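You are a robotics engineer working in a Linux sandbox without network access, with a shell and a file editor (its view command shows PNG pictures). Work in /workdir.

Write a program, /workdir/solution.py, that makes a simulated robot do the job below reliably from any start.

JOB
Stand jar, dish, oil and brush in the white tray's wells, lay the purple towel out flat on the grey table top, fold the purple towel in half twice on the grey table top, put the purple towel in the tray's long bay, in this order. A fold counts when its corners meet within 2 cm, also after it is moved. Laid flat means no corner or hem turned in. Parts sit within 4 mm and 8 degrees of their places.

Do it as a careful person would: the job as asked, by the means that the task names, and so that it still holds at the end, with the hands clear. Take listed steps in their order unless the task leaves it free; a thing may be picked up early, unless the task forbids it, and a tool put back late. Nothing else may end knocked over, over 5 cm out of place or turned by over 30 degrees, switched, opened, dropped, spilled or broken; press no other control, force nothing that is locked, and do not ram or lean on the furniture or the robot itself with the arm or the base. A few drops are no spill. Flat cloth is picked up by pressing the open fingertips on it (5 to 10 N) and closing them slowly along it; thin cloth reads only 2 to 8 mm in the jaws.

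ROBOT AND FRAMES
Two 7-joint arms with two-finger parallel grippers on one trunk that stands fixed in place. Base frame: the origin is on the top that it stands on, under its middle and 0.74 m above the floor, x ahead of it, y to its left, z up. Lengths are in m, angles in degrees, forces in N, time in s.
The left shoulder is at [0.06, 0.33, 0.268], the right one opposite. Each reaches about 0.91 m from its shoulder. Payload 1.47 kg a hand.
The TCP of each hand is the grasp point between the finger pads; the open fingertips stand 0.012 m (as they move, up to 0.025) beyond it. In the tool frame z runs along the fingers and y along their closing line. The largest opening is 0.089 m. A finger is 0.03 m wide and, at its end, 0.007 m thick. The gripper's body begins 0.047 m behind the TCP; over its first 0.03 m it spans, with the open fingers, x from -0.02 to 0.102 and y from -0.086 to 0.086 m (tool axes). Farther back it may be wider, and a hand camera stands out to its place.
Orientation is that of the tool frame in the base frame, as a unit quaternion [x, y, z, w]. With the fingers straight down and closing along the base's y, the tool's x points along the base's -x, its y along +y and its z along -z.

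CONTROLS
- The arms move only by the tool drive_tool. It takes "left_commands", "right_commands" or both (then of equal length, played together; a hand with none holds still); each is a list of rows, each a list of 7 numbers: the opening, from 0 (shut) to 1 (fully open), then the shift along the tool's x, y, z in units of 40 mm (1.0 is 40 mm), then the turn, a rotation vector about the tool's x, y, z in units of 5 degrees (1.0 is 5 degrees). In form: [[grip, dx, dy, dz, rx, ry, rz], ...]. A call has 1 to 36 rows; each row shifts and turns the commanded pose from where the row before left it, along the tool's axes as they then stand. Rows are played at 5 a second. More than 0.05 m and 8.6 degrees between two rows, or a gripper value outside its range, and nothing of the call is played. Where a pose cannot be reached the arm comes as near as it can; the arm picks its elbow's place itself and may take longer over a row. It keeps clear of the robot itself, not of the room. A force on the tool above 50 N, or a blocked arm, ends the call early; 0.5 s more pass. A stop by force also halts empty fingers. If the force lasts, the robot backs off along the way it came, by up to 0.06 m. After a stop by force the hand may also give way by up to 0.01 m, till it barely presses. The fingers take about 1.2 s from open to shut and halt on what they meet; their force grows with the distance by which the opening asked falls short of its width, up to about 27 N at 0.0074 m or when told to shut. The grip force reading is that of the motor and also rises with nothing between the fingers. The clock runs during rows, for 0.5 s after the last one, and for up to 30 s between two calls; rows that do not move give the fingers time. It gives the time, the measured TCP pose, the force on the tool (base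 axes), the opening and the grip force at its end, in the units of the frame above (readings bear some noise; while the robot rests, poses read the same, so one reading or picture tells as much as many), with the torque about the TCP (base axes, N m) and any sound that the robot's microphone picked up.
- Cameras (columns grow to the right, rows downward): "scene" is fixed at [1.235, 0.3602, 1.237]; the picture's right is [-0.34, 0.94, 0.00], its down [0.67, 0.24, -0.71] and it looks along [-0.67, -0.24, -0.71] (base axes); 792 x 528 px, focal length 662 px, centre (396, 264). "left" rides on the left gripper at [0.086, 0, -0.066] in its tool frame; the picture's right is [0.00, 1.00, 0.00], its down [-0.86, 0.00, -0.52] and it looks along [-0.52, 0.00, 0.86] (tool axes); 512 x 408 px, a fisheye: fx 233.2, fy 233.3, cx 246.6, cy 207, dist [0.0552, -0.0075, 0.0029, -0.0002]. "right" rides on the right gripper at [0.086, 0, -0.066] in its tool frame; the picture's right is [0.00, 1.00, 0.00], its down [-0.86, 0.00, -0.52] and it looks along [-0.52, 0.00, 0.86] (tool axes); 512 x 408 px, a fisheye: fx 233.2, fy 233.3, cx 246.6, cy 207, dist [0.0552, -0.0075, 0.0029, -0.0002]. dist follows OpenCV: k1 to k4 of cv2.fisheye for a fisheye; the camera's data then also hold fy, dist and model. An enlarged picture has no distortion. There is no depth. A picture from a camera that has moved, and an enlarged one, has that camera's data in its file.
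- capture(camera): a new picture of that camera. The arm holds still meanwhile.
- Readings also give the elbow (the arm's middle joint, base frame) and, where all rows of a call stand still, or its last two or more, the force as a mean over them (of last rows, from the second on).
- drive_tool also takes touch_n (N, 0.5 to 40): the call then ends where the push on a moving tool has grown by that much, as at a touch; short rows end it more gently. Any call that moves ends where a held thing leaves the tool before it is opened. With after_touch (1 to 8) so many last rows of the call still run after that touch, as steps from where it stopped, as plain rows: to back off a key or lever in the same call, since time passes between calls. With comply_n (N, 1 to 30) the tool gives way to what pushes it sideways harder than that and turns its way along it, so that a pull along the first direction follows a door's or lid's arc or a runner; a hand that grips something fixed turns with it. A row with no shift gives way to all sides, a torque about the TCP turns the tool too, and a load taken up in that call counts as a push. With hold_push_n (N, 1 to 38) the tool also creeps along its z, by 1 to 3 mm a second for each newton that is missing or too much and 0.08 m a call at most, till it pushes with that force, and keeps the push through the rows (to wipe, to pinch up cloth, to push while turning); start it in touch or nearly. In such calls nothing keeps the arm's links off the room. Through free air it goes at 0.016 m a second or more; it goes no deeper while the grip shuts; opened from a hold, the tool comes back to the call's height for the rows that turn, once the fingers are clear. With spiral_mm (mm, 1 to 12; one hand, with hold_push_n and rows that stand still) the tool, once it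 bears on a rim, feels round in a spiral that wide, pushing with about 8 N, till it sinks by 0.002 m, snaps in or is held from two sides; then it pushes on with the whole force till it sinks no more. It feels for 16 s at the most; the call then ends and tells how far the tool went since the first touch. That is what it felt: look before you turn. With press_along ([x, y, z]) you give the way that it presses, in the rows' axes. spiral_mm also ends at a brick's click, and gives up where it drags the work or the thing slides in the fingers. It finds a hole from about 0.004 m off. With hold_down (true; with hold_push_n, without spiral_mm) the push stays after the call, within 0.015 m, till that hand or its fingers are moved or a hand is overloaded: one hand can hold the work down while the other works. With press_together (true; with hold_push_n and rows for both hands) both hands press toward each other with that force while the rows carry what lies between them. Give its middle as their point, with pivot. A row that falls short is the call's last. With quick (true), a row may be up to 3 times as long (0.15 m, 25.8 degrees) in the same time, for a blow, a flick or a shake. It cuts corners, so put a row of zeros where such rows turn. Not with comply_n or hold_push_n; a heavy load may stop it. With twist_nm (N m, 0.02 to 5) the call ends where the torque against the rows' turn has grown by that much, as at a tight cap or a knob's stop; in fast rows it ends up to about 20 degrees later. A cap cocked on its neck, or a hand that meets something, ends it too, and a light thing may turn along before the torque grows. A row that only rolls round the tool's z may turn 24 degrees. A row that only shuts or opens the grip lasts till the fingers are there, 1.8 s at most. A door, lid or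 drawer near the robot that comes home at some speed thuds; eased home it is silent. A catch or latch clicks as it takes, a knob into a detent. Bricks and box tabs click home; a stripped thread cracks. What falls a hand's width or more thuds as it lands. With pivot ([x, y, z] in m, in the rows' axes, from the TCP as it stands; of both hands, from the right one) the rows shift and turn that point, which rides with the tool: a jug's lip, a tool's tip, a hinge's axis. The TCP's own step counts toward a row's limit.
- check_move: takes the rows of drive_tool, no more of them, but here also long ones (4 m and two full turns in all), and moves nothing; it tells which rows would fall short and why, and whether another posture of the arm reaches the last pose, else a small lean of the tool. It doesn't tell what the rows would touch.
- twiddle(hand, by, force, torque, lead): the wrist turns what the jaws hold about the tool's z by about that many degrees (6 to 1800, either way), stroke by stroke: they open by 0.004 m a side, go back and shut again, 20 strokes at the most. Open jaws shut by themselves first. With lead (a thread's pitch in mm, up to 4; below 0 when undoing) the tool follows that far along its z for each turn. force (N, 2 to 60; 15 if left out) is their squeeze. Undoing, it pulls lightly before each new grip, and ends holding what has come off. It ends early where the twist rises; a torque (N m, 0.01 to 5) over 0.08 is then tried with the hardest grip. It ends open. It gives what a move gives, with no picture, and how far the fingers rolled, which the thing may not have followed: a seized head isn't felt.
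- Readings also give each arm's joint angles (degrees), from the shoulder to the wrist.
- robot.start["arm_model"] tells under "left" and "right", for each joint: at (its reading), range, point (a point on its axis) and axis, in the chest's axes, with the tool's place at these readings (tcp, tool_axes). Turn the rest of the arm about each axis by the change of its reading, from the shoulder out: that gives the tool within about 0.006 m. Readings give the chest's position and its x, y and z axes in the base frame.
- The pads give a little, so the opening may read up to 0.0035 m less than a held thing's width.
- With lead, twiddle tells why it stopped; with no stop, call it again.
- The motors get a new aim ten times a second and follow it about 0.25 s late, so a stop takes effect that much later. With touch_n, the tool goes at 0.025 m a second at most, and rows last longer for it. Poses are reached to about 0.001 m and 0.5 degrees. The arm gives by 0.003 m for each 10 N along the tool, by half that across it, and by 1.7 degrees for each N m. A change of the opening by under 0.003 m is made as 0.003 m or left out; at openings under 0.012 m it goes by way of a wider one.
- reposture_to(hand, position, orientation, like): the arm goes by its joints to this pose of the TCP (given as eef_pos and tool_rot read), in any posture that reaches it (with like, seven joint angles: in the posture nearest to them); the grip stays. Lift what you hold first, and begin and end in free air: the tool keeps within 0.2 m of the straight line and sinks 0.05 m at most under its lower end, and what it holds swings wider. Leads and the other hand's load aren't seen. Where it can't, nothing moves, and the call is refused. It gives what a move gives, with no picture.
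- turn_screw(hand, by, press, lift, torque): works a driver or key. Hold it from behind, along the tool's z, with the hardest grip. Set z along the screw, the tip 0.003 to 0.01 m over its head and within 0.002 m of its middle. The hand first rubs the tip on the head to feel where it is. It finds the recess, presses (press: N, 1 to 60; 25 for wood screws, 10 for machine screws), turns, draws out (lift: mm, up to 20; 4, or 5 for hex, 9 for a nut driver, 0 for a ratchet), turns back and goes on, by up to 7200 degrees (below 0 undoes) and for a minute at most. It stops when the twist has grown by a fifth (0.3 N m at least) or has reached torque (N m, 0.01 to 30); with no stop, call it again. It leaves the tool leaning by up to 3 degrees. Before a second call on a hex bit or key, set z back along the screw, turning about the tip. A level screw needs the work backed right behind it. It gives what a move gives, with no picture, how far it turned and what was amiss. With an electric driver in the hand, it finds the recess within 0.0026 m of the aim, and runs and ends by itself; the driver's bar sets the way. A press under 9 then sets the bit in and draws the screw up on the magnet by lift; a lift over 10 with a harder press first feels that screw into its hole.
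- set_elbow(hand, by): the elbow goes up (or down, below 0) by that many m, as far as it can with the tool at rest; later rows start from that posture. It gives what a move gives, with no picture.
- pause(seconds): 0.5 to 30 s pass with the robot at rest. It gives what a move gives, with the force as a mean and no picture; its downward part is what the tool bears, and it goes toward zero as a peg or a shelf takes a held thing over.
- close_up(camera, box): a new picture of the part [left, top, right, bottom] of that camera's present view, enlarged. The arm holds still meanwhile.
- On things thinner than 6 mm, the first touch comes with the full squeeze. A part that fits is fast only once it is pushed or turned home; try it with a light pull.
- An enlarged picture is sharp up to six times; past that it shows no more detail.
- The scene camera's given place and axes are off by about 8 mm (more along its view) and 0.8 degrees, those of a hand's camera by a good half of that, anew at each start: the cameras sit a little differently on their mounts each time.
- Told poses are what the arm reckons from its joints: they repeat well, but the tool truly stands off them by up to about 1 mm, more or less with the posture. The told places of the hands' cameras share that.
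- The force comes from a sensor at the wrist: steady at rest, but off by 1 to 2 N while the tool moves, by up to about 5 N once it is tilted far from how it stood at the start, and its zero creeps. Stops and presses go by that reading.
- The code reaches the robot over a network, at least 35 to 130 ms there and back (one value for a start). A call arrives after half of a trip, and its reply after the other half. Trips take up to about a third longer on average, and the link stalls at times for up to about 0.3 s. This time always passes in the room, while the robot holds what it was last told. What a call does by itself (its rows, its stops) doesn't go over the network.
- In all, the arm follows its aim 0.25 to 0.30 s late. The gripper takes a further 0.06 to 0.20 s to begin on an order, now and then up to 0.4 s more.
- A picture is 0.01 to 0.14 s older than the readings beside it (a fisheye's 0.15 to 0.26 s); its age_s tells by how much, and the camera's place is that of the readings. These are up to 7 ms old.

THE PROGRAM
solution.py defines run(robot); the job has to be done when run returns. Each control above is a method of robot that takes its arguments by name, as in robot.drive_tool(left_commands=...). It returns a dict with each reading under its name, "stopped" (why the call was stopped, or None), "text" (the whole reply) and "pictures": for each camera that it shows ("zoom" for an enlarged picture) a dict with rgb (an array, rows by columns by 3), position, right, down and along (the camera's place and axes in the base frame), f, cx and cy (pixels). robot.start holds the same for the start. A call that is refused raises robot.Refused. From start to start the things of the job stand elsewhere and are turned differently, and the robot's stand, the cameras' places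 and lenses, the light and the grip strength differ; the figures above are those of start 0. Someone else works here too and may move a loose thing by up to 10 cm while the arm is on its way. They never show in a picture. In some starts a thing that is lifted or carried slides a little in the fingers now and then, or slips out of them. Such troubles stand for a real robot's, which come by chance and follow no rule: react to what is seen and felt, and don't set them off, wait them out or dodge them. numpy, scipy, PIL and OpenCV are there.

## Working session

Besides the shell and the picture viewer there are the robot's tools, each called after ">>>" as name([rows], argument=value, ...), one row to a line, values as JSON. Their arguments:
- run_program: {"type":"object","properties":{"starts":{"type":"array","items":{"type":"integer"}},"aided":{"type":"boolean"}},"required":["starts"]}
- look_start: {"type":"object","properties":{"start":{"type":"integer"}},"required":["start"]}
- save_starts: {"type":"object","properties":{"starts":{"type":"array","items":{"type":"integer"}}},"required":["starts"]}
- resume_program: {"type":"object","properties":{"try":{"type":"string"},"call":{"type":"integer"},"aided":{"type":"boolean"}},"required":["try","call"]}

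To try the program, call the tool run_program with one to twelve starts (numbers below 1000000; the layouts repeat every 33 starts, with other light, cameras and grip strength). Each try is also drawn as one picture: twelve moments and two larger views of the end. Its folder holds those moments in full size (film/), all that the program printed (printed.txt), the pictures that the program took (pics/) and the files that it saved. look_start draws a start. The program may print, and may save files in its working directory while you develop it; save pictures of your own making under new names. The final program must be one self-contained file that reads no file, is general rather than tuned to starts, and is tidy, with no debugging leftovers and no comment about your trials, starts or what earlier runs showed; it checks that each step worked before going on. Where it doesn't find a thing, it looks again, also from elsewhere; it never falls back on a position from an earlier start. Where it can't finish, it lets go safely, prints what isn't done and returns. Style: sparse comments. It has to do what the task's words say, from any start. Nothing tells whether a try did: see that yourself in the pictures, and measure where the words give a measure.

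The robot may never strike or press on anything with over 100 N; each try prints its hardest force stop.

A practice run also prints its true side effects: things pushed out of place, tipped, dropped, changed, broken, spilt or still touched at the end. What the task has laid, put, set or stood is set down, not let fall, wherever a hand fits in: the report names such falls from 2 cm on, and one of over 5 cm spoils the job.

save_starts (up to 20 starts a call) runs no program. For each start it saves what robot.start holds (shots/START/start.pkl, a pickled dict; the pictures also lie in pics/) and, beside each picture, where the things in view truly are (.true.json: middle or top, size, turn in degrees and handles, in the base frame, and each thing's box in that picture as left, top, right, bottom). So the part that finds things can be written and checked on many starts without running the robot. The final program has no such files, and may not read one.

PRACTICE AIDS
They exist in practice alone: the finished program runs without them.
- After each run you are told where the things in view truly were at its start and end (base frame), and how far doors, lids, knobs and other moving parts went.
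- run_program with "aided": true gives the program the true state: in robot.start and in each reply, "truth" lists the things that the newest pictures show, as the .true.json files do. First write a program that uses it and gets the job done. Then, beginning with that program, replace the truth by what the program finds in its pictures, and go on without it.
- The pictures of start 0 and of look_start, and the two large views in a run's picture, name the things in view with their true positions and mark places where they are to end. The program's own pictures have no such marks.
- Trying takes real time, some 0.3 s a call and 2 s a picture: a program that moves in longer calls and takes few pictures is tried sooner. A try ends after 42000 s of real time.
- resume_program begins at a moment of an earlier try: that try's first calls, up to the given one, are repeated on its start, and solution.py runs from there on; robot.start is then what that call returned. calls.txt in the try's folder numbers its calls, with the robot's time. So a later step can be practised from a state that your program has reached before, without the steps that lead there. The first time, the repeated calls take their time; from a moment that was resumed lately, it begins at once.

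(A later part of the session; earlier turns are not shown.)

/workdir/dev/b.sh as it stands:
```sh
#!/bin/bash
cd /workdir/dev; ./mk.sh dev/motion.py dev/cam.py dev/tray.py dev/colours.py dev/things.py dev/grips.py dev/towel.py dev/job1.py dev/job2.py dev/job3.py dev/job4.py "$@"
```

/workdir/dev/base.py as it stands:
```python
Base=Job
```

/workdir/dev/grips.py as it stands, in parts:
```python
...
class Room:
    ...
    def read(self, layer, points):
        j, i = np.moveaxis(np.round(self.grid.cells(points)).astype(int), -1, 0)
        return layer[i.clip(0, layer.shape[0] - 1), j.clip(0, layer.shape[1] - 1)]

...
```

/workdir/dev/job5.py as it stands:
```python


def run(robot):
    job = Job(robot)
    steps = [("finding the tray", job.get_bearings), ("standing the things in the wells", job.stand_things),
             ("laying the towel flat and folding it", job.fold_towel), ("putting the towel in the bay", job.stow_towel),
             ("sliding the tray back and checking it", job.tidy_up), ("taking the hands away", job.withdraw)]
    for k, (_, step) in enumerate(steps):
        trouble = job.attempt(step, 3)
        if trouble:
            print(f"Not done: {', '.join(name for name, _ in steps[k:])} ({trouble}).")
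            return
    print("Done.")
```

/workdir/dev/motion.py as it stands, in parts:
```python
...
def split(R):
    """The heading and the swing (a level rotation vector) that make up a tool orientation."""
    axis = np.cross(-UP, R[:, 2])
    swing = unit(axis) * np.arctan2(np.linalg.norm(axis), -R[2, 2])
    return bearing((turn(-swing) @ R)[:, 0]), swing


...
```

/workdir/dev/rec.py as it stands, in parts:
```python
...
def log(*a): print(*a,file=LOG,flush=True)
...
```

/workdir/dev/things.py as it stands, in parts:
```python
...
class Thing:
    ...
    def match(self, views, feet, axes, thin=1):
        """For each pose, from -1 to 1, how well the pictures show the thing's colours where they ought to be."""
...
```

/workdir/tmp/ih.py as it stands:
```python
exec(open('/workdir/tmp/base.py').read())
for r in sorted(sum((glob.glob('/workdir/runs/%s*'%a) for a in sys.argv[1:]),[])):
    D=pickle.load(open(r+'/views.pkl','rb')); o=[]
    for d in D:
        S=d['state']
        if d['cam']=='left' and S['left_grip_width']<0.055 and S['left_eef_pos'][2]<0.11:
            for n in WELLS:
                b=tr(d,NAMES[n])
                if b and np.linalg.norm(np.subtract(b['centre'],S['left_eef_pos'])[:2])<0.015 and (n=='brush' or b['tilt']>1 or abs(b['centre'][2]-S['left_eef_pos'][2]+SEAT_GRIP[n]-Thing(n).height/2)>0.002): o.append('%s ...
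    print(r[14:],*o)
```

>>> run_program(starts=[0,3,8,9,10,12,14,16,19,22,30,31], aided=true)

```text
start 0: the program ran to its end; ended at 1066 s after 554 calls; force stops 0; side effects: none; picture: runs/064_start0/film.png
truly, at the start (base frame, m): manicure tray middle [0.312, 0.238, 0.009], turned -98.0 degrees; hand cream jar middle [0.237, -0.255, 0.024], turned 22.0 degrees; dappen dish middle [0.228, -0.388, 0.02], turned -107.0 degrees; cuticle oil bottle middle [0.316, -0.495, 0.044], turned 0.0 degrees; dust brush middle [0.199, -0.51, 0.013], turned -85.0 degrees; purple towel middle [0.48, -0.365, 0.022], its own corners [[0.4, -0.291, 0.027], [0.607, -0.33, 0.004], [0.48, -0.478, 0.003], [0.477, -0.289, 0.007]], 27% lying open; grey table top top [0.225, -0.05, 0.0], turned 90.0 degrees; tray's long bay top [0.276, 0.243, 0.004], turned -98.0 degrees
truly, at the end (base frame, m): manicure tray middle [0.314, 0.237, 0.009], turned -98.0 degrees; hand cream jar middle [0.456, 0.283, 0.023], turned -61.0 degrees; dappen dish middle [0.449, 0.226, 0.019], turned 172.0 degrees; cuticle oil bottle middle [0.441, 0.184, 0.042], turned -91.0 degrees; dust brush middle [0.436, 0.144, 0.042], turned 81.0 degrees; purple towel middle [0.276, 0.24, 0.016], its own corners [[0.194, 0.318, 0.026], [0.187, 0.322, 0.021], [0.178, 0.313, 0.013], [0.179, 0.309, 0.007]], 28% lying open; grey table top top [0.225, -0.05, 0.0], turned 90.0 degrees; tray's long bay top [0.279, 0.242, 0.004], turned -98.0 degrees; care board middle [0.279, -0.385, 0.003], turned 93.0 degrees

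start 3: the program ran to its end; ended at 1095 s after 599 calls; force stops 0; side effects: none; picture: runs/064_start3/film.png
truly, at the start (base frame, m): manicure tray middle [0.359, 0.288, 0.009], turned -176.0 degrees; hand cream jar middle [0.303, -0.252, 0.024], turned 85.0 degrees; dappen dish middle [0.298, -0.496, 0.021], turned -130.0 degrees; cuticle oil bottle middle [0.29, -0.441, 0.044], turned -80.0 degrees; dust brush middle [0.214, -0.353, 0.038], turned 13.0 degrees; purple towel middle [0.45, -0.299, 0.022], its own corners [[0.372, -0.222, 0.027], [0.578, -0.267, 0.004], [0.447, -0.412, 0.003], [0.449, -0.222, 0.007]], 27% lying open; grey table top top [0.225, -0.05, 0.0], turned 90.0 degrees; tray's long bay top [0.357, 0.324, 0.004], turned -176.0 degrees
truly, at the end (base frame, m): manicure tray middle [0.359, 0.287, 0.009], turned -176.0 degrees; hand cream jar middle [0.434, 0.16, 0.023], turned -84.0 degrees; dappen dish middle [0.378, 0.155, 0.019], turned 78.0 degrees; cuticle oil bottle middle [0.334, 0.152, 0.042], turned 102.0 degrees; dust brush middle [0.292, 0.147, 0.042], turned 31.0 degrees; purple towel middle [0.347, 0.324, 0.016], its own corners [[0.398, 0.426, 0.028], [0.391, 0.437, 0.02], [0.392, 0.438, 0.013], [0.389, 0.433, 0.007]], 27% lying open; grey table top top [0.225, -0.05, 0.0], turned 90.0 degrees; tray's long bay top [0.356, 0.323, 0.004], turned -176.0 degrees; care board middle [0.278, -0.387, 0.003], turned 95.0 degrees

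start 8: the program ran to its end; ended at 956 s after 528 calls; force stops 0; side effects: none; picture: runs/064_start8/film.png
truly, at the start (base frame, m): manicure tray middle [0.355, 0.228, 0.009], turned -92.0 degrees; hand cream jar middle [0.284, -0.233, 0.023], turned -111.0 degrees; dappen dish middle [0.275, -0.4, 0.021], turned -103.0 degrees; cuticle oil bottle middle [0.224, -0.48, 0.044], turned -179.0 degrees; dust brush middle [0.29, -0.303, 0.044], turned -143.0 degrees; purple towel middle [0.45, -0.348, 0.022], its own corners [[0.364, -0.281, 0.027], [0.574, -0.303, 0.004], [0.46, -0.461, 0.003], [0.441, -0.273, 0.007]], 27% lying open; grey table top top [0.225, -0.05, 0.0], turned 90.0 degrees; tray's long bay top [0.319, 0.23, 0.004], turned -92.0 degrees; care board middle [0.265, -0.37, 0.003], turned 90.0 degrees
truly, at the end (base frame, m): manicure tray middle [0.358, 0.227, 0.009], turned -92.0 degrees; hand cream jar middle [0.493, 0.289, 0.023], turned 179.0 degrees; dappen dish middle [0.492, 0.233, 0.019], turned 171.0 degrees; cuticle oil bottle middle [0.49, 0.188, 0.042], turned 91.0 degrees; dust brush middle [0.489, 0.148, 0.042], turned 126.0 degrees; purple towel middle [0.322, 0.222, 0.016], its own corners [[0.228, 0.288, 0.03], [0.221, 0.285, 0.021], [0.218, 0.284, 0.014], [0.224, 0.287, 0.007]], 27% lying open; grey table top top [0.225, -0.05, 0.0], turned 90.0 degrees; tray's long bay top [0.322, 0.228, 0.004], turned -92.0 degrees; care board middle [0.265, -0.37, 0.003], turned 90.0 degrees

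start 9: the program ran to its end; ended at 1079 s after 602 calls; force stops 0; side effects: none; picture: runs/064_start9/film.png
truly, at the start (base frame, m): manicure tray middle [0.366, 0.306, 0.009], turned -130.0 degrees; hand cream jar middle [0.224, -0.309, 0.025], turned 15.0 degrees; dappen dish middle [0.245, -0.386, 0.021], turned 177.0 degrees; cuticle oil bottle middle [0.181, -0.524, 0.013], turned -90.0 degrees; dust brush middle [0.318, -0.395, 0.038], turned -108.0 degrees; purple towel middle [0.48, -0.375, 0.022], its own corners [[0.395, -0.306, 0.027], [0.605, -0.331, 0.004], [0.488, -0.488, 0.003], [0.472, -0.299, 0.007]], 27% lying open; grey table top top [0.225, -0.05, 0.0], turned 90.0 degrees; tray's long bay top [0.338, 0.329, 0.004], turned -130.0 degrees; care board middle [0.26, -0.381, 0.003], turned 94.0 degrees
truly, at the end (base frame, m): manicure tray middle [0.368, 0.303, 0.009], turned -130.0 degrees; hand cream jar middle [0.512, 0.267, 0.023], turned -121.0 degrees; dappen dish middle [0.476, 0.224, 0.019], turned 47.0 degrees; cuticle oil bottle middle [0.447, 0.189, 0.042], turned 44.0 degrees; dust brush middle [0.422, 0.16, 0.042], turned 124.0 degrees; purple towel middle [0.336, 0.326, 0.016], its own corners [[0.3, 0.436, 0.028], [0.296, 0.442, 0.022], [0.295, 0.44, 0.013], [0.303, 0.437, 0.007]], 27% lying open; grey table top top [0.225, -0.05, 0.0], turned 90.0 degrees; tray's long bay top [0.341, 0.327, 0.004], turned -130.0 degrees; care board middle [0.26, -0.381, 0.003], turned 94.0 degrees

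start 10: the program ran to its end; ended at 983 s after 551 calls; force stops 0; side effects: none; picture: runs/064_start10/film.png
truly, at the start (base frame, m): manicure tray middle [0.32, 0.268, 0.009], turned -116.0 degrees; hand cream jar middle [0.272, -0.26, 0.025], turned 85.0 degrees; dappen dish middle [0.221, -0.374, 0.021], turned 59.0 degrees; cuticle oil bottle middle [0.179, -0.241, 0.013], turned 86.0 degrees; dust brush middle [0.297, -0.463, 0.044], turned -113.0 degrees; purple towel middle [0.46, -0.417, 0.022], its own corners [[0.388, -0.335, 0.027], [0.59, -0.395, 0.004], [0.448, -0.53, 0.003], [0.465, -0.341, 0.007]], 27% lying open; grey table top top [0.225, -0.05, 0.0], turned 90.0 degrees; tray's long bay top [0.287, 0.284, 0.004], turned -116.0 degrees
truly, at the end (base frame, m): manicure tray middle [0.32, 0.266, 0.009], turned -115.0 degrees; hand cream jar middle [0.468, 0.268, 0.023], turned -20.0 degrees; dappen dish middle [0.444, 0.218, 0.019], turned -42.0 degrees; cuticle oil bottle middle [0.425, 0.178, 0.042], turned -20.0 degrees; dust brush middle [0.408, 0.14, 0.042], turned 128.0 degrees; purple towel middle [0.282, 0.271, 0.016], its own corners [[0.22, 0.368, 0.031], [0.211, 0.368, 0.022], [0.21, 0.367, 0.014], [0.214, 0.37, 0.007]], 28% lying open; grey table top top [0.225, -0.05, 0.0], turned 90.0 degrees; tray's long bay top [0.287, 0.281, 0.004], turned -115.0 degrees; care board middle [0.265, -0.345, 0.003], turned 85.0 degrees

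start 12: the program ran to its end; ended at 970 s after 544 calls; force stops 0; side effects: none; picture: runs/064_start12/film.png
truly, at the start (base frame, m): manicure tray middle [0.436, 0.254, 0.009], turned -1.0 degrees; hand cream jar middle [0.244, -0.257, 0.025], turned 124.0 degrees; dappen dish middle [0.214, -0.489, 0.02], turned -167.0 degrees; cuticle oil bottle middle [0.3, -0.347, 0.044], turned 16.0 degrees; dust brush middle [0.308, -0.413, 0.038], turned -156.0 degrees; purple towel middle [0.466, -0.383, 0.022], its own corners [[0.399, -0.296, 0.027], [0.597, -0.37, 0.004], [0.446, -0.495, 0.003], [0.476, -0.308, 0.007]], 27% lying open; grey table top top [0.225, -0.05, 0.0], turned 90.0 degrees; tray's long bay top [0.436, 0.218, 0.004], turned -1.0 degrees; care board middle [0.261, -0.364, 0.003], turned 79.0 degrees
truly, at the end (base frame, m): manicure tray middle [0.435, 0.253, 0.009], turned 0.0 degrees; hand cream jar middle [0.371, 0.389, 0.023], turned 124.0 degrees; dappen dish middle [0.428, 0.388, 0.019], turned -151.0 degrees; cuticle oil bottle middle [0.473, 0.388, 0.042], turned 5.0 degrees; dust brush middle [0.512, 0.388, 0.042], turned -156.0 degrees; purple towel middle [0.436, 0.214, 0.016], its own corners [[0.372, 0.122, 0.025], [0.374, 0.107, 0.024], [0.376, 0.109, 0.013], [0.377, 0.113, 0.007]], 28% lying open; grey table top top [0.225, -0.05, 0.0], turned 90.0 degrees; tray's long bay top [0.434, 0.217, 0.004], turned 0.0 degrees; care board middle [0.26, -0.363, 0.003], turned 79.0 degrees

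start 14: the program ran to its end; ended at 1044 s after 553 calls; force stops 0; side effects: none; picture: runs/064_start14/film.png
truly, at the start (base frame, m): manicure tray middle [0.393, 0.223, 0.009], turned -100.0 degrees; hand cream jar middle [0.292, -0.235, 0.025], turned 140.0 degrees; dappen dish middle [0.239, -0.367, 0.021], turned 35.0 degrees; cuticle oil bottle middle [0.356, -0.312, 0.013], turned -75.0 degrees; dust brush middle [0.309, -0.501, 0.012], turned 8.0 degrees; purple towel middle [0.475, -0.396, 0.022], its own corners [[0.413, -0.305, 0.027], [0.607, -0.389, 0.004], [0.45, -0.506, 0.003], [0.489, -0.321, 0.007]], 27% lying open; grey table top top [0.225, -0.05, 0.0], turned 90.0 degrees; tray's long bay top [0.358, 0.229, 0.004], turned -100.0 degrees
truly, at the end (base frame, m): manicure tray middle [0.393, 0.225, 0.009], turned -100.0 degrees; hand cream jar middle [0.535, 0.267, 0.023], turned 64.0 degrees; dappen dish middle [0.526, 0.213, 0.019], turned -56.0 degrees; cuticle oil bottle middle [0.518, 0.168, 0.042], turned -151.0 degrees; dust brush middle [0.513, 0.128, 0.042], turned -119.0 degrees; purple towel middle [0.35, 0.224, 0.016], its own corners [[0.263, 0.298, 0.029], [0.251, 0.294, 0.022], [0.252, 0.297, 0.013], [0.259, 0.299, 0.007]], 27% lying open; grey table top top [0.225, -0.05, 0.0], turned 90.0 degrees; tray's long bay top [0.357, 0.231, 0.004], turned -100.0 degrees; care board middle [0.272, -0.342, 0.003], turned 102.0 degrees

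start 16: the program ran to its end; ended at 1021 s after 561 calls; force stops 0; side effects: none; picture: runs/064_start16/film.png
truly, at the start (base frame, m): manicure tray middle [0.358, 0.274, 0.009], turned -3.0 degrees; hand cream jar middle [0.298, -0.252, 0.025], turned 14.0 degrees; dappen dish middle [0.228, -0.389, 0.02], turned 1.0 degrees; cuticle oil bottle middle [0.245, -0.446, 0.044], turned -143.0 degrees; dust brush middle [0.224, -0.29, 0.044], turned 95.0 degrees; purple towel middle [0.458, -0.433, 0.022], its own corners [[0.394, -0.344, 0.027], [0.59, -0.423, 0.004], [0.436, -0.544, 0.003], [0.47, -0.358, 0.007]], 27% lying open; grey table top top [0.225, -0.05, 0.0], turned 90.0 degrees; tray's long bay top [0.355, 0.238, 0.004], turned -3.0 degrees; care board middle [0.276, -0.356, 0.003], turned 97.0 degrees
truly, at the end (base frame, m): manicure tray middle [0.357, 0.275, 0.009], turned -3.0 degrees; hand cream jar middle [0.299, 0.412, 0.023], turned 18.0 degrees; dappen dish middle [0.355, 0.41, 0.019], turned -3.0 degrees; cuticle oil bottle middle [0.401, 0.408, 0.042], turned -132.0 degrees; dust brush middle [0.44, 0.407, 0.042], turned 99.0 degrees; purple towel middle [0.357, 0.241, 0.016], its own corners [[0.286, 0.151, 0.031], [0.288, 0.143, 0.019], [0.289, 0.141, 0.013], [0.287, 0.147, 0.007]], 26% lying open; grey table top top [0.225, -0.05, 0.0], turned 90.0 degrees; tray's long bay top [0.356, 0.239, 0.004], turned -3.0 degrees; care board middle [0.276, -0.356, 0.003], turned 97.0 degrees

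start 19: the program ran to its end; ended at 1055 s after 566 calls; force stops 0; side effects: none; picture: runs/064_start19/film.png
truly, at the start (base frame, m): manicure tray middle [0.383, 0.299, 0.009], turned -16.0 degrees; hand cream jar middle [0.316, -0.345, 0.024], turned 153.0 degrees; dappen dish middle [0.265, -0.41, 0.021], turned 90.0 degrees; cuticle oil bottle middle [0.166, -0.447, 0.013], turned 96.0 degrees; dust brush middle [0.349, -0.418, 0.012], turned -87.0 degrees; purple towel middle [0.484, -0.37, 0.022], its own corners [[0.398, -0.302, 0.027], [0.608, -0.326, 0.004], [0.493, -0.483, 0.003], [0.475, -0.295, 0.007]], 27% lying open; grey table top top [0.225, -0.05, 0.0], turned 90.0 degrees; tray's long bay top [0.373, 0.265, 0.004], turned -16.0 degrees
truly, at the end (base frame, m): manicure tray middle [0.384, 0.301, 0.009], turned -17.0 degrees; hand cream jar middle [0.361, 0.448, 0.023], turned 139.0 degrees; dappen dish middle [0.415, 0.431, 0.019], turned 87.0 degrees; cuticle oil bottle middle [0.458, 0.42, 0.042], turned 156.0 degrees; dust brush middle [0.497, 0.408, 0.042], turned 163.0 degrees; purple towel middle [0.38, 0.266, 0.016], its own corners [[0.294, 0.192, 0.028], [0.292, 0.186, 0.022], [0.293, 0.179, 0.013], [0.296, 0.185, 0.007]], 27% lying open; grey table top top [0.225, -0.05, 0.0], turned 90.0 degrees; tray's long bay top [0.374, 0.267, 0.004], turned -17.0 degrees; care board middle [0.265, -0.37, 0.003], turned 90.0 degrees

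start 22: the program ran to its end; ended at 944 s after 526 calls; force stops 0; side effects: none; picture: runs/064_start22/film.png
truly, at the start (base frame, m): manicure tray middle [0.338, 0.302, 0.009], turned 4.0 degrees; hand cream jar middle [0.259, -0.338, 0.025], turned 126.0 degrees; dappen dish middle [0.215, -0.422, 0.018], turned -176.0 degrees; cuticle oil bottle middle [0.377, -0.452, 0.015], turned 94.0 degrees; dust brush middle [0.268, -0.475, 0.044], turned 0.0 degrees; purple towel middle [0.479, -0.397, 0.022], its own corners [[0.394, -0.327, 0.027], [0.604, -0.355, 0.004], [0.485, -0.51, 0.003], [0.471, -0.321, 0.007]], 27% lying open; grey table top top [0.225, -0.05, 0.0], turned 90.0 degrees; tray's long bay top [0.34, 0.267, 0.004], turned 4.0 degrees
truly, at the end (base frame, m): manicure tray middle [0.337, 0.302, 0.009], turned 4.0 degrees; hand cream jar middle [0.264, 0.433, 0.023], turned 141.0 degrees; dappen dish middle [0.32, 0.436, 0.019], turned -166.0 degrees; cuticle oil bottle middle [0.365, 0.44, 0.042], turned 69.0 degrees; dust brush middle [0.403, 0.442, 0.042], turned 1.0 degrees; purple towel middle [0.34, 0.268, 0.016], its own corners [[0.283, 0.17, 0.026], [0.281, 0.161, 0.021], [0.289, 0.16, 0.013], [0.288, 0.161, 0.007]], 27% lying open; grey table top top [0.225, -0.05, 0.0], turned 90.0 degrees; tray's long bay top [0.339, 0.267, 0.004], turned 4.0 degrees; care board middle [0.279, -0.353, 0.003], turned 84.0 degrees

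start 30: the program ran to its end; ended at 979 s after 531 calls; force stops 0; side effects: none; picture: runs/064_start30/film.png
truly, at the start (base frame, m): manicure tray middle [0.414, 0.279, 0.009], turned 159.0 degrees; hand cream jar middle [0.209, -0.308, 0.023], turned -163.0 degrees; dappen dish middle [0.316, -0.461, 0.02], turned 130.0 degrees; cuticle oil bottle middle [0.36, -0.35, 0.013], turned 83.0 degrees; dust brush middle [0.179, -0.484, 0.013], turned -63.0 degrees; purple towel middle [0.491, -0.334, 0.022], its own corners [[0.407, -0.263, 0.027], [0.616, -0.292, 0.004], [0.496, -0.447, 0.003], [0.484, -0.258, 0.007]], 27% lying open; grey table top top [0.225, -0.05, 0.0], turned 90.0 degrees; tray's long bay top [0.427, 0.313, 0.004], turned 159.0 degrees; care board middle [0.265, -0.37, 0.003], turned 90.0 degrees
truly, at the end (base frame, m): manicure tray middle [0.412, 0.28, 0.009], turned 159.0 degrees; hand cream jar middle [0.424, 0.131, 0.023], turned 5.0 degrees; dappen dish middle [0.371, 0.151, 0.019], turned -69.0 degrees; cuticle oil bottle middle [0.329, 0.167, 0.042], turned -165.0 degrees; dust brush middle [0.292, 0.181, 0.042], turned 97.0 degrees; purple towel middle [0.419, 0.316, 0.016], its own corners [[0.515, 0.381, 0.03], [0.517, 0.387, 0.021], [0.513, 0.393, 0.013], [0.514, 0.384, 0.007]], 27% lying open; grey table top top [0.225, -0.05, 0.0], turned 90.0 degrees; tray's long bay top [0.424, 0.314, 0.004], turned 159.0 degrees; care board middle [0.265, -0.37, 0.003], turned 90.0 degrees

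start 31: the program ran to its end; ended at 962 s after 528 calls; force stops 0; side effects: none; picture: runs/064_start31/film.png
truly, at the start (base frame, m): manicure tray middle [0.383, 0.263, 0.009], turned -69.0 degrees; hand cream jar middle [0.23, -0.28, 0.025], turned -60.0 degrees; dappen dish middle [0.26, -0.37, 0.021], turned -102.0 degrees; cuticle oil bottle middle [0.364, -0.292, 0.025], turned 15.0 degrees; dust brush middle [0.365, -0.411, 0.016], turned 68.0 degrees; purple towel middle [0.448, -0.343, 0.021], its own corners [[0.374, -0.27, 0.023], [0.572, -0.307, 0.004], [0.447, -0.457, 0.003], [0.443, -0.268, 0.003]], 26% lying open; grey table top top [0.225, -0.05, 0.0], turned 90.0 degrees; tray's long bay top [0.349, 0.25, 0.004], turned -69.0 degrees; care board middle [0.267, -0.372, 0.003], turned 87.0 degrees
truly, at the end (base frame, m): manicure tray middle [0.385, 0.263, 0.009], turned -69.0 degrees; hand cream jar middle [0.487, 0.371, 0.023], turned -126.0 degrees; dappen dish middle [0.506, 0.32, 0.019], turned -161.0 degrees; cuticle oil bottle middle [0.521, 0.278, 0.042], turned -104.0 degrees; dust brush middle [0.537, 0.241, 0.042], turned -58.0 degrees; purple towel middle [0.352, 0.247, 0.016], its own corners [[0.24, 0.275, 0.027], [0.234, 0.262, 0.024], [0.232, 0.268, 0.013], [0.233, 0.265, 0.007]], 28% lying open; grey table top top [0.225, -0.05, 0.0], turned 90.0 degrees; tray's long bay top [0.351, 0.251, 0.004], turned -69.0 degrees; care board middle [0.267, -0.372, 0.003], turned 87.0 degrees
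truly, parts that move: pink order box inner wall turns from 90 (shut) to 0 (open) degrees: -0 at the start, -0 to -0 on the way, -0 at the end
```

```bash
cd /workdir; cat > tmp/s.py <<'E'
import sys,glob,re
for d in sorted(glob.glob('/workdir/runs/%s*'%sys.argv[1])):
    o=d.split('start')[-1]+':'
    for l in open(d+'/log.txt').read().split('\n'):
        t=l.split(' ')[0]; n=(re.findall(r'\[(\d+) \d+s',l) or [''])[0]
        if 'left the tool' in l: o+=' LOST'+n
        elif 'it sank' in l or 'spiral' in l: o+=' SPIRAL'+n
        elif l.startswith(('!!','Refused')) or 'Error' in t or 'Failed' in t: o+=' |'+l[:130]
        elif l.startswith((' laid',' unravel',' square',' slide')): o+=' '+l.split()[0]
        elif re.match(' (pinch|shut|hover).*False',l): o+=' no'+l.split()[0]+n
        elif ' 1-0 ' in l and t in('ONCE','S0','HOME'):
            g=[eval(x) for x in re.findall(r'\[[-0-9, ]+\]',l)]
            o+=' |%s'%t[:2]+''.join(' %d,%d'%tuple(x[:2]) for x in g[1:(3 if t=='ONCE' else 4)])+(' S'+l.split('SPREAD ')[-1] if 'SPREAD' in l else '')
    print(o)
E
python3 tmp/s.py 064; python3 tmp/ih.py 064
```

```text
0: slide laid laid |ON -4,-9 -4,-2 |S0 -5,-9 -4,-3 -6,13 S16 |HO -3,-7 -4,-2 -11,14 S17
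10: slide laid |ON 0,-13 4,-6 |S0 2,-4 3,-6 0,-2 S7 |HO 4,-8 4,-2 -1,6 S10
12: slide slide laid |ON -2,-9 0,-6 |S0 0,-8 0,-5 -3,-1 S9
14: slide slide laid |ON 2,-11 4,-8 |S0 4,-3 3,-8 2,-3 S9 |HO 6,-11 3,-7 0,4 S13
16: noshut114 slide LOST336 laid |ON -1,-12 3,-8 |S0 0,-3 2,-7 1,-1 S7
19: noshut136 slide slide laid |ON -6,-14 -2,-9 |S0 -2,-4 -3,-10 -3,0 S10 |HO 0,-6 -1,-7 -4,6 S13
22: slide laid |ON -1,-8 1,-6 |S0 -3,-12 1,-6 1,4 S12
3: LOST234 slide laid |ON -3,-11 -5,-7 |S0 2,-6 -5,-6 -5,1 S8 |HO 6,-11 -3,-5 -8,8 S13
30: slide laid |ON -3,-15 5,-9 |S0 -2,-1 4,-10 0,-4 S11 |HO 0,-6 4,-8 -2,2 S12
31: slide laid |ON 5,-6 -3,1 |S0 11,-16 -4,1 -5,13 S19 |HO 10,-10 -3,0 -7,10 S14
8: slide laid |ON -3,-12 5,-9 |S0 2,-5 3,-8 0,0 S9 |HO 3,-7 3,-6 -1,4 S11
9: noshut85 slide slide laid laid |ON -5,-11 1,-8 |S0 -3,-4 2,-9 4,-5 S9 |HO -2,-7 3,-8 3,-2 S9
064_start0 brush w22.8 [0 0 3] t1
064_start10 brush w23.7 [0 0 2] t1
064_start12 oil w25.2 [  0   0 -11] t0 brush w22.9 [-1  1  3] t1
064_start14 brush w23.2 [1 0 2] t1
064_start16 brush w22.8 [-1  0  3] t1
064_start19 brush w22.7 [2 0 3] t1
064_start22 brush w22.7 [-1  0  3] t1
064_start3 brush w23.0 [2 0 3] t1
064_start30 dish w35.3 [  0   0 -28] t0 brush w22.8 [1 0 3] t0
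064_start31 brush w22.8 [0 0 3] t1
064_start8 brush w20.3 [ 1 -1  8] t0
064_start9 brush w22.5 [ 0 -1  3] t0
```

```bash
cd /workdir && cat dev/mk.sh; dev/b.sh dev/job5.py; cp solution.py dev/final_v1.py; grep -c "truth\|open(" solution.py; head -5 solution.py
```

```text
#!/bin/bash
cd /workdir; cat "$@" > solution.py; python3 -c "import ast;ast.parse(open('solution.py').read())"; date
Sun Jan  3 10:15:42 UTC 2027
0
import numpy as np
import cv2
from scipy import ndimage
from scipy.optimize import least_squares
from scipy.spatial.transform import Rotation
```

>>> run_program(starts=[1003,1005,1007,1010,1011,1013,1014,1015,1016,1017,1018,1019])

```text
start 1003: the program ran to its end; ended at 995 s after 573 calls; force stops 0; side effects: none; picture: runs/065_start1003/film.png
truly, at the start (base frame, m): manicure tray middle [0.408, 0.282, 0.009], turned 33.0 degrees; hand cream jar middle [0.282, -0.257, 0.025], turned 111.0 degrees; dappen dish middle [0.326, -0.374, 0.02], turned 94.0 degrees; cuticle oil bottle middle [0.181, -0.234, 0.013], turned 77.0 degrees; dust brush middle [0.318, -0.489, 0.044], turned -75.0 degrees; purple towel middle [0.463, -0.408, 0.022], its own corners [[0.364, -0.361, 0.027], [0.574, -0.336, 0.004], [0.497, -0.516, 0.003], [0.437, -0.336, 0.007]], 27% lying open; grey table top top [0.225, -0.05, 0.0], turned 90.0 degrees; tray's long bay top [0.428, 0.252, 0.004], turned 33.0 degrees; care board middle [0.275, -0.377, 0.003], turned 95.0 degrees
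truly, at the end (base frame, m): manicure tray middle [0.407, 0.283, 0.009], turned 32.0 degrees; hand cream jar middle [0.281, 0.363, 0.023], turned 140.0 degrees; dappen dish middle [0.328, 0.393, 0.019], turned 134.0 degrees; cuticle oil bottle middle [0.367, 0.417, 0.042], turned -29.0 degrees; dust brush middle [0.4, 0.437, 0.042], turned -47.0 degrees; purple towel middle [0.429, 0.255, 0.016], its own corners [[0.424, 0.138, 0.032], [0.424, 0.132, 0.02], [0.428, 0.137, 0.013], [0.419, 0.143, 0.007]], 27% lying open; grey table top top [0.225, -0.05, 0.0], turned 90.0 degrees; tray's long bay top [0.427, 0.252, 0.004], turned 32.0 degrees; care board middle [0.275, -0.377, 0.003], turned 95.0 degrees
truly, parts that move: pink order box left front ear turns from 90 (shut) to 0 (open) degrees: -0 at the start, -0 to -0 on the way, -0 at the end; pink order box front wall turns from 90 (shut) to 0 (open) degrees: -0 at the start, -0 to -0 on the way, -0 at the end; pink order box wall top turns from 90 (shut) to 0 (open) degrees: -0 at the start, -0 to -0 on the way, -0 at the end; pink order box inner wall turns from 90 (shut) to 0 (open) degrees: -0 at the start, -0 to -0 on the way, -0 at the end; pink order box right front ear turns from 90 (shut) to 0 (open) degrees: -0 at the start, -0 to -0 on the way, -0 at the end
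Done.

start 1005: the program ran to its end; ended at 943 s after 526 calls; force stops 0; side effects: none; picture: runs/065_start1005/film.png
truly, at the start (base frame, m): manicure tray middle [0.323, 0.262, 0.009], turned 1.0 degrees; hand cream jar middle [0.302, -0.238, 0.025], turned -2.0 degrees; dappen dish middle [0.233, -0.407, 0.019], turned -28.0 degrees; cuticle oil bottle middle [0.304, -0.319, 0.044], turned 120.0 degrees; dust brush middle [0.299, -0.478, 0.044], turned -168.0 degrees; purple towel middle [0.461, -0.337, 0.022], its own corners [[0.384, -0.26, 0.027], [0.589, -0.307, 0.004], [0.456, -0.45, 0.003], [0.461, -0.261, 0.007]], 27% lying open; grey table top top [0.225, -0.05, 0.0], turned 90.0 degrees; tray's long bay top [0.324, 0.226, 0.004], turned 1.0 degrees; care board middle [0.282, -0.358, 0.003], turned 100.0 degrees
truly, at the end (base frame, m): manicure tray middle [0.323, 0.263, 0.009], turned 1.0 degrees; hand cream jar middle [0.258, 0.397, 0.023], turned 17.0 degrees; dappen dish middle [0.314, 0.398, 0.019], turned -33.0 degrees; cuticle oil bottle middle [0.359, 0.398, 0.042], turned 123.0 degrees; dust brush middle [0.397, 0.399, 0.042], turned -161.0 degrees; purple towel middle [0.329, 0.228, 0.016], its own corners [[0.265, 0.132, 0.029], [0.267, 0.125, 0.02], [0.269, 0.124, 0.013], [0.267, 0.126, 0.007]], 28% lying open; grey table top top [0.225, -0.05, 0.0], turned 90.0 degrees; tray's long bay top [0.324, 0.227, 0.004], turned 1.0 degrees; care board middle [0.282, -0.358, 0.003], turned 100.0 degrees
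Done.

start 1007: the program ran to its end; ended at 1037 s after 561 calls; force stops 0; side effects: none; picture: runs/065_start1007/film.png
truly, at the start (base frame, m): manicure tray middle [0.388, 0.267, 0.009], turned -119.0 degrees; hand cream jar middle [0.237, -0.25, 0.025], turned 165.0 degrees; dappen dish middle [0.213, -0.384, 0.02], turned -5.0 degrees; cuticle oil bottle middle [0.353, -0.345, 0.013], turned -89.0 degrees; dust brush middle [0.349, -0.274, 0.012], turned -91.0 degrees; purple towel middle [0.475, -0.387, 0.022], its own corners [[0.388, -0.32, 0.025], [0.597, -0.339, 0.004], [0.486, -0.499, 0.003], [0.466, -0.314, 0.006]], 27% lying open; grey table top top [0.225, -0.05, 0.0], turned 90.0 degrees; tray's long bay top [0.356, 0.285, 0.004], turned -119.0 degrees; care board middle [0.265, -0.37, 0.003], turned 90.0 degrees
truly, at the end (base frame, m): manicure tray middle [0.388, 0.268, 0.009], turned -119.0 degrees; hand cream jar middle [0.536, 0.262, 0.023], turned 64.0 degrees; dappen dish middle [0.509, 0.213, 0.019], turned -111.0 degrees; cuticle oil bottle middle [0.487, 0.174, 0.042], turned 69.0 degrees; dust brush middle [0.469, 0.138, 0.042], turned 95.0 degrees; purple towel middle [0.35, 0.283, 0.016], its own corners [[0.288, 0.385, 0.028], [0.285, 0.387, 0.017], [0.285, 0.384, 0.012], [0.296, 0.383, 0.007]], 27% lying open; grey table top top [0.225, -0.05, 0.0], turned 90.0 degrees; tray's long bay top [0.356, 0.285, 0.004], turned -119.0 degrees; care board middle [0.265, -0.37, 0.003], turned 90.0 degrees
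Done.

start 1010: the program ran to its end; ended at 1182 s after 659 calls; force stops 0; side effects: none; picture: runs/065_start1010/film.png
truly, at the start (base frame, m): manicure tray middle [0.399, 0.369, 0.009], turned -176.0 degrees; hand cream jar middle [0.32, -0.243, 0.024], turned -9.0 degrees; dappen dish middle [0.213, -0.476, 0.019], turned 121.0 degrees; cuticle oil bottle middle [0.286, -0.333, 0.044], turned 114.0 degrees; dust brush middle [0.181, -0.337, 0.012], turned -92.0 degrees; purple towel middle [0.476, -0.339, 0.022], its own corners [[0.389, -0.272, 0.027], [0.599, -0.291, 0.004], [0.487, -0.451, 0.003], [0.466, -0.263, 0.007]], 27% lying open; grey table top top [0.225, -0.05, 0.0], turned 90.0 degrees; tray's long bay top [0.397, 0.405, 0.004], turned -176.0 degrees; care board middle [0.263, -0.345, 0.003], turned 87.0 degrees
truly, at the end (base frame, m): manicure tray middle [0.399, 0.369, 0.009], turned -177.0 degrees; hand cream jar middle [0.471, 0.239, 0.023], turned -167.0 degrees; dappen dish middle [0.415, 0.236, 0.019], turned -25.0 degrees; cuticle oil bottle middle [0.37, 0.234, 0.042], turned -52.0 degrees; dust brush middle [0.328, 0.231, 0.042], turned 50.0 degrees; purple towel middle [0.391, 0.407, 0.016], its own corners [[0.446, 0.507, 0.028], [0.44, 0.516, 0.022], [0.439, 0.519, 0.013], [0.443, 0.513, 0.007]], 27% lying open; grey table top top [0.225, -0.05, 0.0], turned 90.0 degrees; tray's long bay top [0.397, 0.404, 0.004], turned -177.0 degrees; care board middle [0.263, -0.345, 0.003], turned 87.0 degrees
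truly, parts that move: pink order box inner wall turns from 90 (shut) to 0 (open) degrees: -0 at the start, -0 to -0 on the way, -0 at the end
Done.

start 1011: the program ran to its end; ended at 1007 s after 572 calls; force stops 0; side effects: none; picture: runs/065_start1011/film.png
truly, at the start (base frame, m): manicure tray middle [0.347, 0.268, 0.009], turned -161.0 degrees; hand cream jar middle [0.224, -0.236, 0.023], turned -57.0 degrees; dappen dish middle [0.293, -0.353, 0.021], turned 108.0 degrees; cuticle oil bottle middle [0.233, -0.357, 0.044], turned -163.0 degrees; dust brush middle [0.231, -0.412, 0.044], turned -8.0 degrees; purple towel middle [0.465, -0.403, 0.022], its own corners [[0.414, -0.307, 0.027], [0.597, -0.412, 0.004], [0.428, -0.51, 0.003], [0.487, -0.33, 0.007]], 27% lying open; grey table top top [0.225, -0.05, 0.0], turned 90.0 degrees; tray's long bay top [0.335, 0.302, 0.004], turned -161.0 degrees
truly, at the end (base frame, m): manicure tray middle [0.347, 0.267, 0.009], turned -161.0 degrees; hand cream jar middle [0.452, 0.162, 0.023], turned 163.0 degrees; dappen dish middle [0.401, 0.145, 0.019], turned -42.0 degrees; cuticle oil bottle middle [0.358, 0.13, 0.042], turned 26.0 degrees; dust brush middle [0.32, 0.114, 0.042], turned -167.0 degrees; purple towel middle [0.327, 0.305, 0.016], its own corners [[0.344, 0.422, 0.03], [0.341, 0.426, 0.021], [0.34, 0.422, 0.013], [0.346, 0.418, 0.007]], 27% lying open; grey table top top [0.225, -0.05, 0.0], turned 90.0 degrees; tray's long bay top [0.335, 0.3, 0.004], turned -161.0 degrees; care board middle [0.267, -0.374, 0.003], turned 89.0 degrees
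Done.

start 1013: the program ran to its end; ended at 984 s after 542 calls; force stops 0; side effects: none; picture: runs/065_start1013/film.png
truly, at the start (base frame, m): manicure tray middle [0.336, 0.333, 0.009], turned -133.0 degrees; hand cream jar middle [0.215, -0.5, 0.024], turned 14.0 degrees; dappen dish middle [0.262, -0.411, 0.021], turned 94.0 degrees; cuticle oil bottle middle [0.354, -0.372, 0.014], turned 106.0 degrees; dust brush middle [0.314, -0.533, 0.013], turned -176.0 degrees; purple towel middle [0.468, -0.36, 0.022], its own corners [[0.369, -0.312, 0.028], [0.579, -0.29, 0.004], [0.5, -0.469, 0.003], [0.442, -0.289, 0.006]], 27% lying open; grey table top top [0.225, -0.05, 0.0], turned 90.0 degrees; tray's long bay top [0.31, 0.358, 0.004], turned -133.0 degrees; care board middle [0.259, -0.371, 0.003], turned 94.0 degrees
truly, at the end (base frame, m): manicure tray middle [0.337, 0.333, 0.009], turned -133.0 degrees; hand cream jar middle [0.479, 0.288, 0.023], turned -81.0 degrees; dappen dish middle [0.441, 0.246, 0.019], turned -29.0 degrees; cuticle oil bottle middle [0.41, 0.216, 0.042], turned -37.0 degrees; dust brush middle [0.382, 0.185, 0.042], turned 53.0 degrees; purple towel middle [0.298, 0.353, 0.016], its own corners [[0.264, 0.461, 0.032], [0.251, 0.465, 0.021], [0.252, 0.464, 0.014], [0.258, 0.465, 0.007]], 27% lying open; grey table top top [0.225, -0.05, 0.0], turned 90.0 degrees; tray's long bay top [0.31, 0.358, 0.004], turned -133.0 degrees; care board middle [0.259, -0.371, 0.003], turned 94.0 degrees
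Done.

start 1014: the program ran to its end; ended at 1099 s after 599 calls; force stops 0; side effects: none; picture: runs/065_start1014/film.png
truly, at the start (base frame, m): manicure tray middle [0.437, 0.32, 0.009], turned -153.0 degrees; hand cream jar middle [0.212, -0.28, 0.024], turned -122.0 degrees; dappen dish middle [0.282, -0.425, 0.021], turned -115.0 degrees; cuticle oil bottle middle [0.173, -0.387, 0.013], turned 91.0 degrees; dust brush middle [0.179, -0.439, 0.012], turned -102.0 degrees; purple towel middle [0.444, -0.346, 0.022], its own corners [[0.348, -0.293, 0.027], [0.559, -0.282, 0.004], [0.471, -0.456, 0.003], [0.422, -0.273, 0.007]], 27% lying open; grey table top top [0.225, -0.05, 0.0], turned 90.0 degrees; tray's long bay top [0.42, 0.352, 0.004], turned -153.0 degrees; care board middle [0.265, -0.37, 0.003], turned 90.0 degrees
truly, at the end (base frame, m): manicure tray middle [0.436, 0.318, 0.009], turned -153.0 degrees; hand cream jar middle [0.553, 0.226, 0.023], turned 106.0 degrees; dappen dish middle [0.503, 0.201, 0.019], turned 145.0 degrees; cuticle oil bottle middle [0.463, 0.182, 0.042], turned -98.0 degrees; dust brush middle [0.427, 0.163, 0.042], turned -21.0 degrees; purple towel middle [0.417, 0.348, 0.016], its own corners [[0.433, 0.462, 0.028], [0.425, 0.465, 0.026], [0.418, 0.468, 0.013], [0.419, 0.468, 0.007]], 28% lying open; grey table top top [0.225, -0.05, 0.0], turned 90.0 degrees; tray's long bay top [0.42, 0.35, 0.004], turned -153.0 degrees; care board middle [0.265, -0.37, 0.003], turned 90.0 degrees
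Done.

start 1015: the program ran to its end; ended at 1012 s after 549 calls; force stops 0; side effects: none; picture: runs/065_start1015/film.png
truly, at the start (base frame, m): manicure tray middle [0.416, 0.28, 0.009], turned 171.0 degrees; hand cream jar middle [0.251, -0.285, 0.025], turned 9.0 degrees; dappen dish middle [0.299, -0.411, 0.021], turned 173.0 degrees; cuticle oil bottle middle [0.3, -0.36, 0.044], turned 114.0 degrees; dust brush middle [0.239, -0.44, 0.044], turned 107.0 degrees; purple towel middle [0.478, -0.41, 0.022], its own corners [[0.393, -0.341, 0.027], [0.603, -0.366, 0.004], [0.486, -0.523, 0.003], [0.47, -0.334, 0.007]], 27% lying open; grey table top top [0.225, -0.05, 0.0], turned 90.0 degrees; tray's long bay top [0.422, 0.315, 0.004], turned 171.0 degrees; care board middle [0.273, -0.373, 0.003], turned 90.0 degrees
truly, at the end (base frame, m): manicure tray middle [0.416, 0.281, 0.009], turned 171.0 degrees; hand cream jar middle [0.459, 0.138, 0.023], turned 177.0 degrees; dappen dish middle [0.403, 0.146, 0.019], turned 4.0 degrees; cuticle oil bottle middle [0.359, 0.153, 0.042], turned -98.0 degrees; dust brush middle [0.319, 0.159, 0.042], turned -92.0 degrees; purple towel middle [0.417, 0.317, 0.016], its own corners [[0.493, 0.41, 0.029], [0.494, 0.411, 0.021], [0.489, 0.412, 0.013], [0.49, 0.404, 0.007]], 26% lying open; grey table top top [0.225, -0.05, 0.0], turned 90.0 degrees; tray's long bay top [0.421, 0.317, 0.004], turned 171.0 degrees; care board middle [0.273, -0.373, 0.003], turned 90.0 degrees
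Done.

start 1016: the program ran to its end; ended at 1065 s after 570 calls; force stops 0; side effects: none; picture: runs/065_start1016/film.png
truly, at the start (base frame, m): manicure tray middle [0.39, 0.304, 0.009], turned 139.0 degrees; hand cream jar middle [0.25, -0.253, 0.025], turned -79.0 degrees; dappen dish middle [0.293, -0.378, 0.021], turned 63.0 degrees; cuticle oil bottle middle [0.226, -0.328, 0.044], turned -93.0 degrees; dust brush middle [0.232, -0.462, 0.044], turned 169.0 degrees; purple towel middle [0.482, -0.296, 0.022], its own corners [[0.407, -0.216, 0.027], [0.611, -0.269, 0.004], [0.474, -0.409, 0.003], [0.484, -0.22, 0.007]], 27% lying open; grey table top top [0.225, -0.05, 0.0], turned 90.0 degrees; tray's long bay top [0.413, 0.331, 0.004], turned 139.0 degrees; care board middle [0.254, -0.372, 0.003], turned 90.0 degrees
truly, at the end (base frame, m): manicure tray middle [0.389, 0.303, 0.009], turned 140.0 degrees; hand cream jar middle [0.352, 0.159, 0.023], turned 52.0 degrees; dappen dish middle [0.309, 0.194, 0.019], turned 164.0 degrees; cuticle oil bottle middle [0.273, 0.223, 0.042], turned 16.0 degrees; dust brush middle [0.244, 0.249, 0.042], turned -50.0 degrees; purple towel middle [0.405, 0.331, 0.016], its own corners [[0.514, 0.364, 0.028], [0.522, 0.37, 0.017], [0.519, 0.376, 0.013], [0.512, 0.375, 0.007]], 28% lying open; grey table top top [0.225, -0.05, 0.0], turned 90.0 degrees; tray's long bay top [0.412, 0.33, 0.004], turned 140.0 degrees; care board middle [0.254, -0.372, 0.003], turned 90.0 degrees
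Done.

start 1017: the program ran to its end; ended at 1007 s after 549 calls; force stops 0; side effects: none; picture: runs/065_start1017/film.png
truly, at the start (base frame, m): manicure tray middle [0.314, 0.195, 0.009], turned -82.0 degrees; hand cream jar middle [0.247, -0.271, 0.025], turned 167.0 degrees; dappen dish middle [0.221, -0.358, 0.019], turned 116.0 degrees; cuticle oil bottle middle [0.307, -0.391, 0.044], turned -162.0 degrees; dust brush middle [0.304, -0.503, 0.038], turned 114.0 degrees; purple towel middle [0.44, -0.302, 0.022], its own corners [[0.355, -0.234, 0.027], [0.565, -0.258, 0.004], [0.448, -0.415, 0.003], [0.432, -0.226, 0.007]], 27% lying open; grey table top top [0.225, -0.05, 0.0], turned 90.0 degrees; tray's long bay top [0.278, 0.19, 0.004], turned -82.0 degrees; care board middle [0.277, -0.352, 0.003], turned 81.0 degrees
truly, at the end (base frame, m): manicure tray middle [0.317, 0.195, 0.009], turned -82.0 degrees; hand cream jar middle [0.441, 0.277, 0.023], turned 108.0 degrees; dappen dish middle [0.448, 0.223, 0.019], turned 39.0 degrees; cuticle oil bottle middle [0.453, 0.179, 0.042], turned 106.0 degrees; dust brush middle [0.46, 0.139, 0.042], turned 26.0 degrees; purple towel middle [0.282, 0.186, 0.016], its own corners [[0.177, 0.231, 0.027], [0.17, 0.228, 0.021], [0.167, 0.228, 0.013], [0.171, 0.23, 0.007]], 27% lying open; grey table top top [0.225, -0.05, 0.0], turned 90.0 degrees; tray's long bay top [0.281, 0.19, 0.004], turned -82.0 degrees; care board middle [0.277, -0.352, 0.003], turned 81.0 degrees
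Done.

start 1018: the program ran to its end; ended at 1040 s after 567 calls; force stops 0; side effects: none; picture: runs/065_start1018/film.png
truly, at the start (base frame, m): manicure tray middle [0.364, 0.305, 0.009], turned -146.0 degrees; hand cream jar middle [0.307, -0.238, 0.025], turned 30.0 degrees; dappen dish middle [0.311, -0.386, 0.021], turned 95.0 degrees; cuticle oil bottle middle [0.225, -0.389, 0.044], turned -40.0 degrees; dust brush middle [0.181, -0.283, 0.012], turned 81.0 degrees; purple towel middle [0.461, -0.34, 0.022], its own corners [[0.39, -0.256, 0.027], [0.591, -0.321, 0.004], [0.447, -0.453, 0.003], [0.467, -0.264, 0.007]], 27% lying open; grey table top top [0.225, -0.05, 0.0], turned 90.0 degrees; tray's long bay top [0.343, 0.335, 0.004], turned -146.0 degrees; care board middle [0.268, -0.357, 0.003], turned 90.0 degrees
truly, at the end (base frame, m): manicure tray middle [0.365, 0.303, 0.009], turned -145.0 degrees; hand cream jar middle [0.495, 0.231, 0.023], turned -82.0 degrees; dappen dish middle [0.449, 0.199, 0.019], turned -24.0 degrees; cuticle oil bottle middle [0.412, 0.174, 0.042], turned -174.0 degrees; dust brush middle [0.379, 0.149, 0.042], turned -153.0 degrees; purple towel middle [0.343, 0.332, 0.016], its own corners [[0.345, 0.448, 0.027], [0.336, 0.454, 0.025], [0.337, 0.45, 0.013], [0.338, 0.448, 0.007]], 27% lying open; grey table top top [0.225, -0.05, 0.0], turned 90.0 degrees; tray's long bay top [0.345, 0.333, 0.004], turned -145.0 degrees; care board middle [0.268, -0.357, 0.003], turned 90.0 degrees
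Done.

start 1019: the program ran to its end; ended at 1131 s after 606 calls; force stops 0; side effects: none; picture: runs/065_start1019/film.png
truly, at the start (base frame, m): manicure tray middle [0.337, 0.238, 0.009], turned -99.0 degrees; hand cream jar middle [0.225, -0.282, 0.025], turned -147.0 degrees; dappen dish middle [0.255, -0.377, 0.021], turned -158.0 degrees; cuticle oil bottle middle [0.37, -0.329, 0.014], turned -92.0 degrees; dust brush middle [0.175, -0.433, 0.012], turned 91.0 degrees; purple towel middle [0.472, -0.392, 0.021], its own corners [[0.384, -0.344, 0.009], [0.589, -0.333, 0.004], [0.493, -0.504, 0.003], [0.457, -0.321, 0.007]], 27% lying open; grey table top top [0.225, -0.05, 0.0], turned 90.0 degrees; tray's long bay top [0.302, 0.243, 0.004], turned -99.0 degrees; care board middle [0.26, -0.374, 0.003], turned 87.0 degrees
truly, at the end (base frame, m): manicure tray middle [0.34, 0.236, 0.009], turned -99.0 degrees; hand cream jar middle [0.481, 0.281, 0.023], turned 147.0 degrees; dappen dish middle [0.473, 0.226, 0.019], turned 122.0 degrees; cuticle oil bottle middle [0.466, 0.181, 0.042], turned 132.0 degrees; dust brush middle [0.46, 0.143, 0.042], turned -22.0 degrees; purple towel middle [0.305, 0.237, 0.016], its own corners [[0.22, 0.315, 0.028], [0.213, 0.308, 0.022], [0.207, 0.31, 0.014], [0.212, 0.314, 0.007]], 27% lying open; grey table top top [0.225, -0.05, 0.0], turned 90.0 degrees; tray's long bay top [0.304, 0.242, 0.004], turned -99.0 degrees; care board middle [0.26, -0.374, 0.003], turned 87.0 degrees
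Done.
```

```bash
cd /workdir && ls && wc solution.py && diff -q solution.py dev/final_v1.py; ls runs 2>/dev/null | tail -20
```

```text
dev
pics
runs
shots
solution.py
start0
tmp
 1766 10798 87963 solution.py
064_start16
064_start19
064_start22
064_start3
064_start30
064_start31
064_start8
064_start9
065_start1003
065_start1005
065_start1007
065_start1010
065_start1011
065_start1013
065_start1014
065_start1015
065_start1016
065_start1017
065_start1018
065_start1019
```

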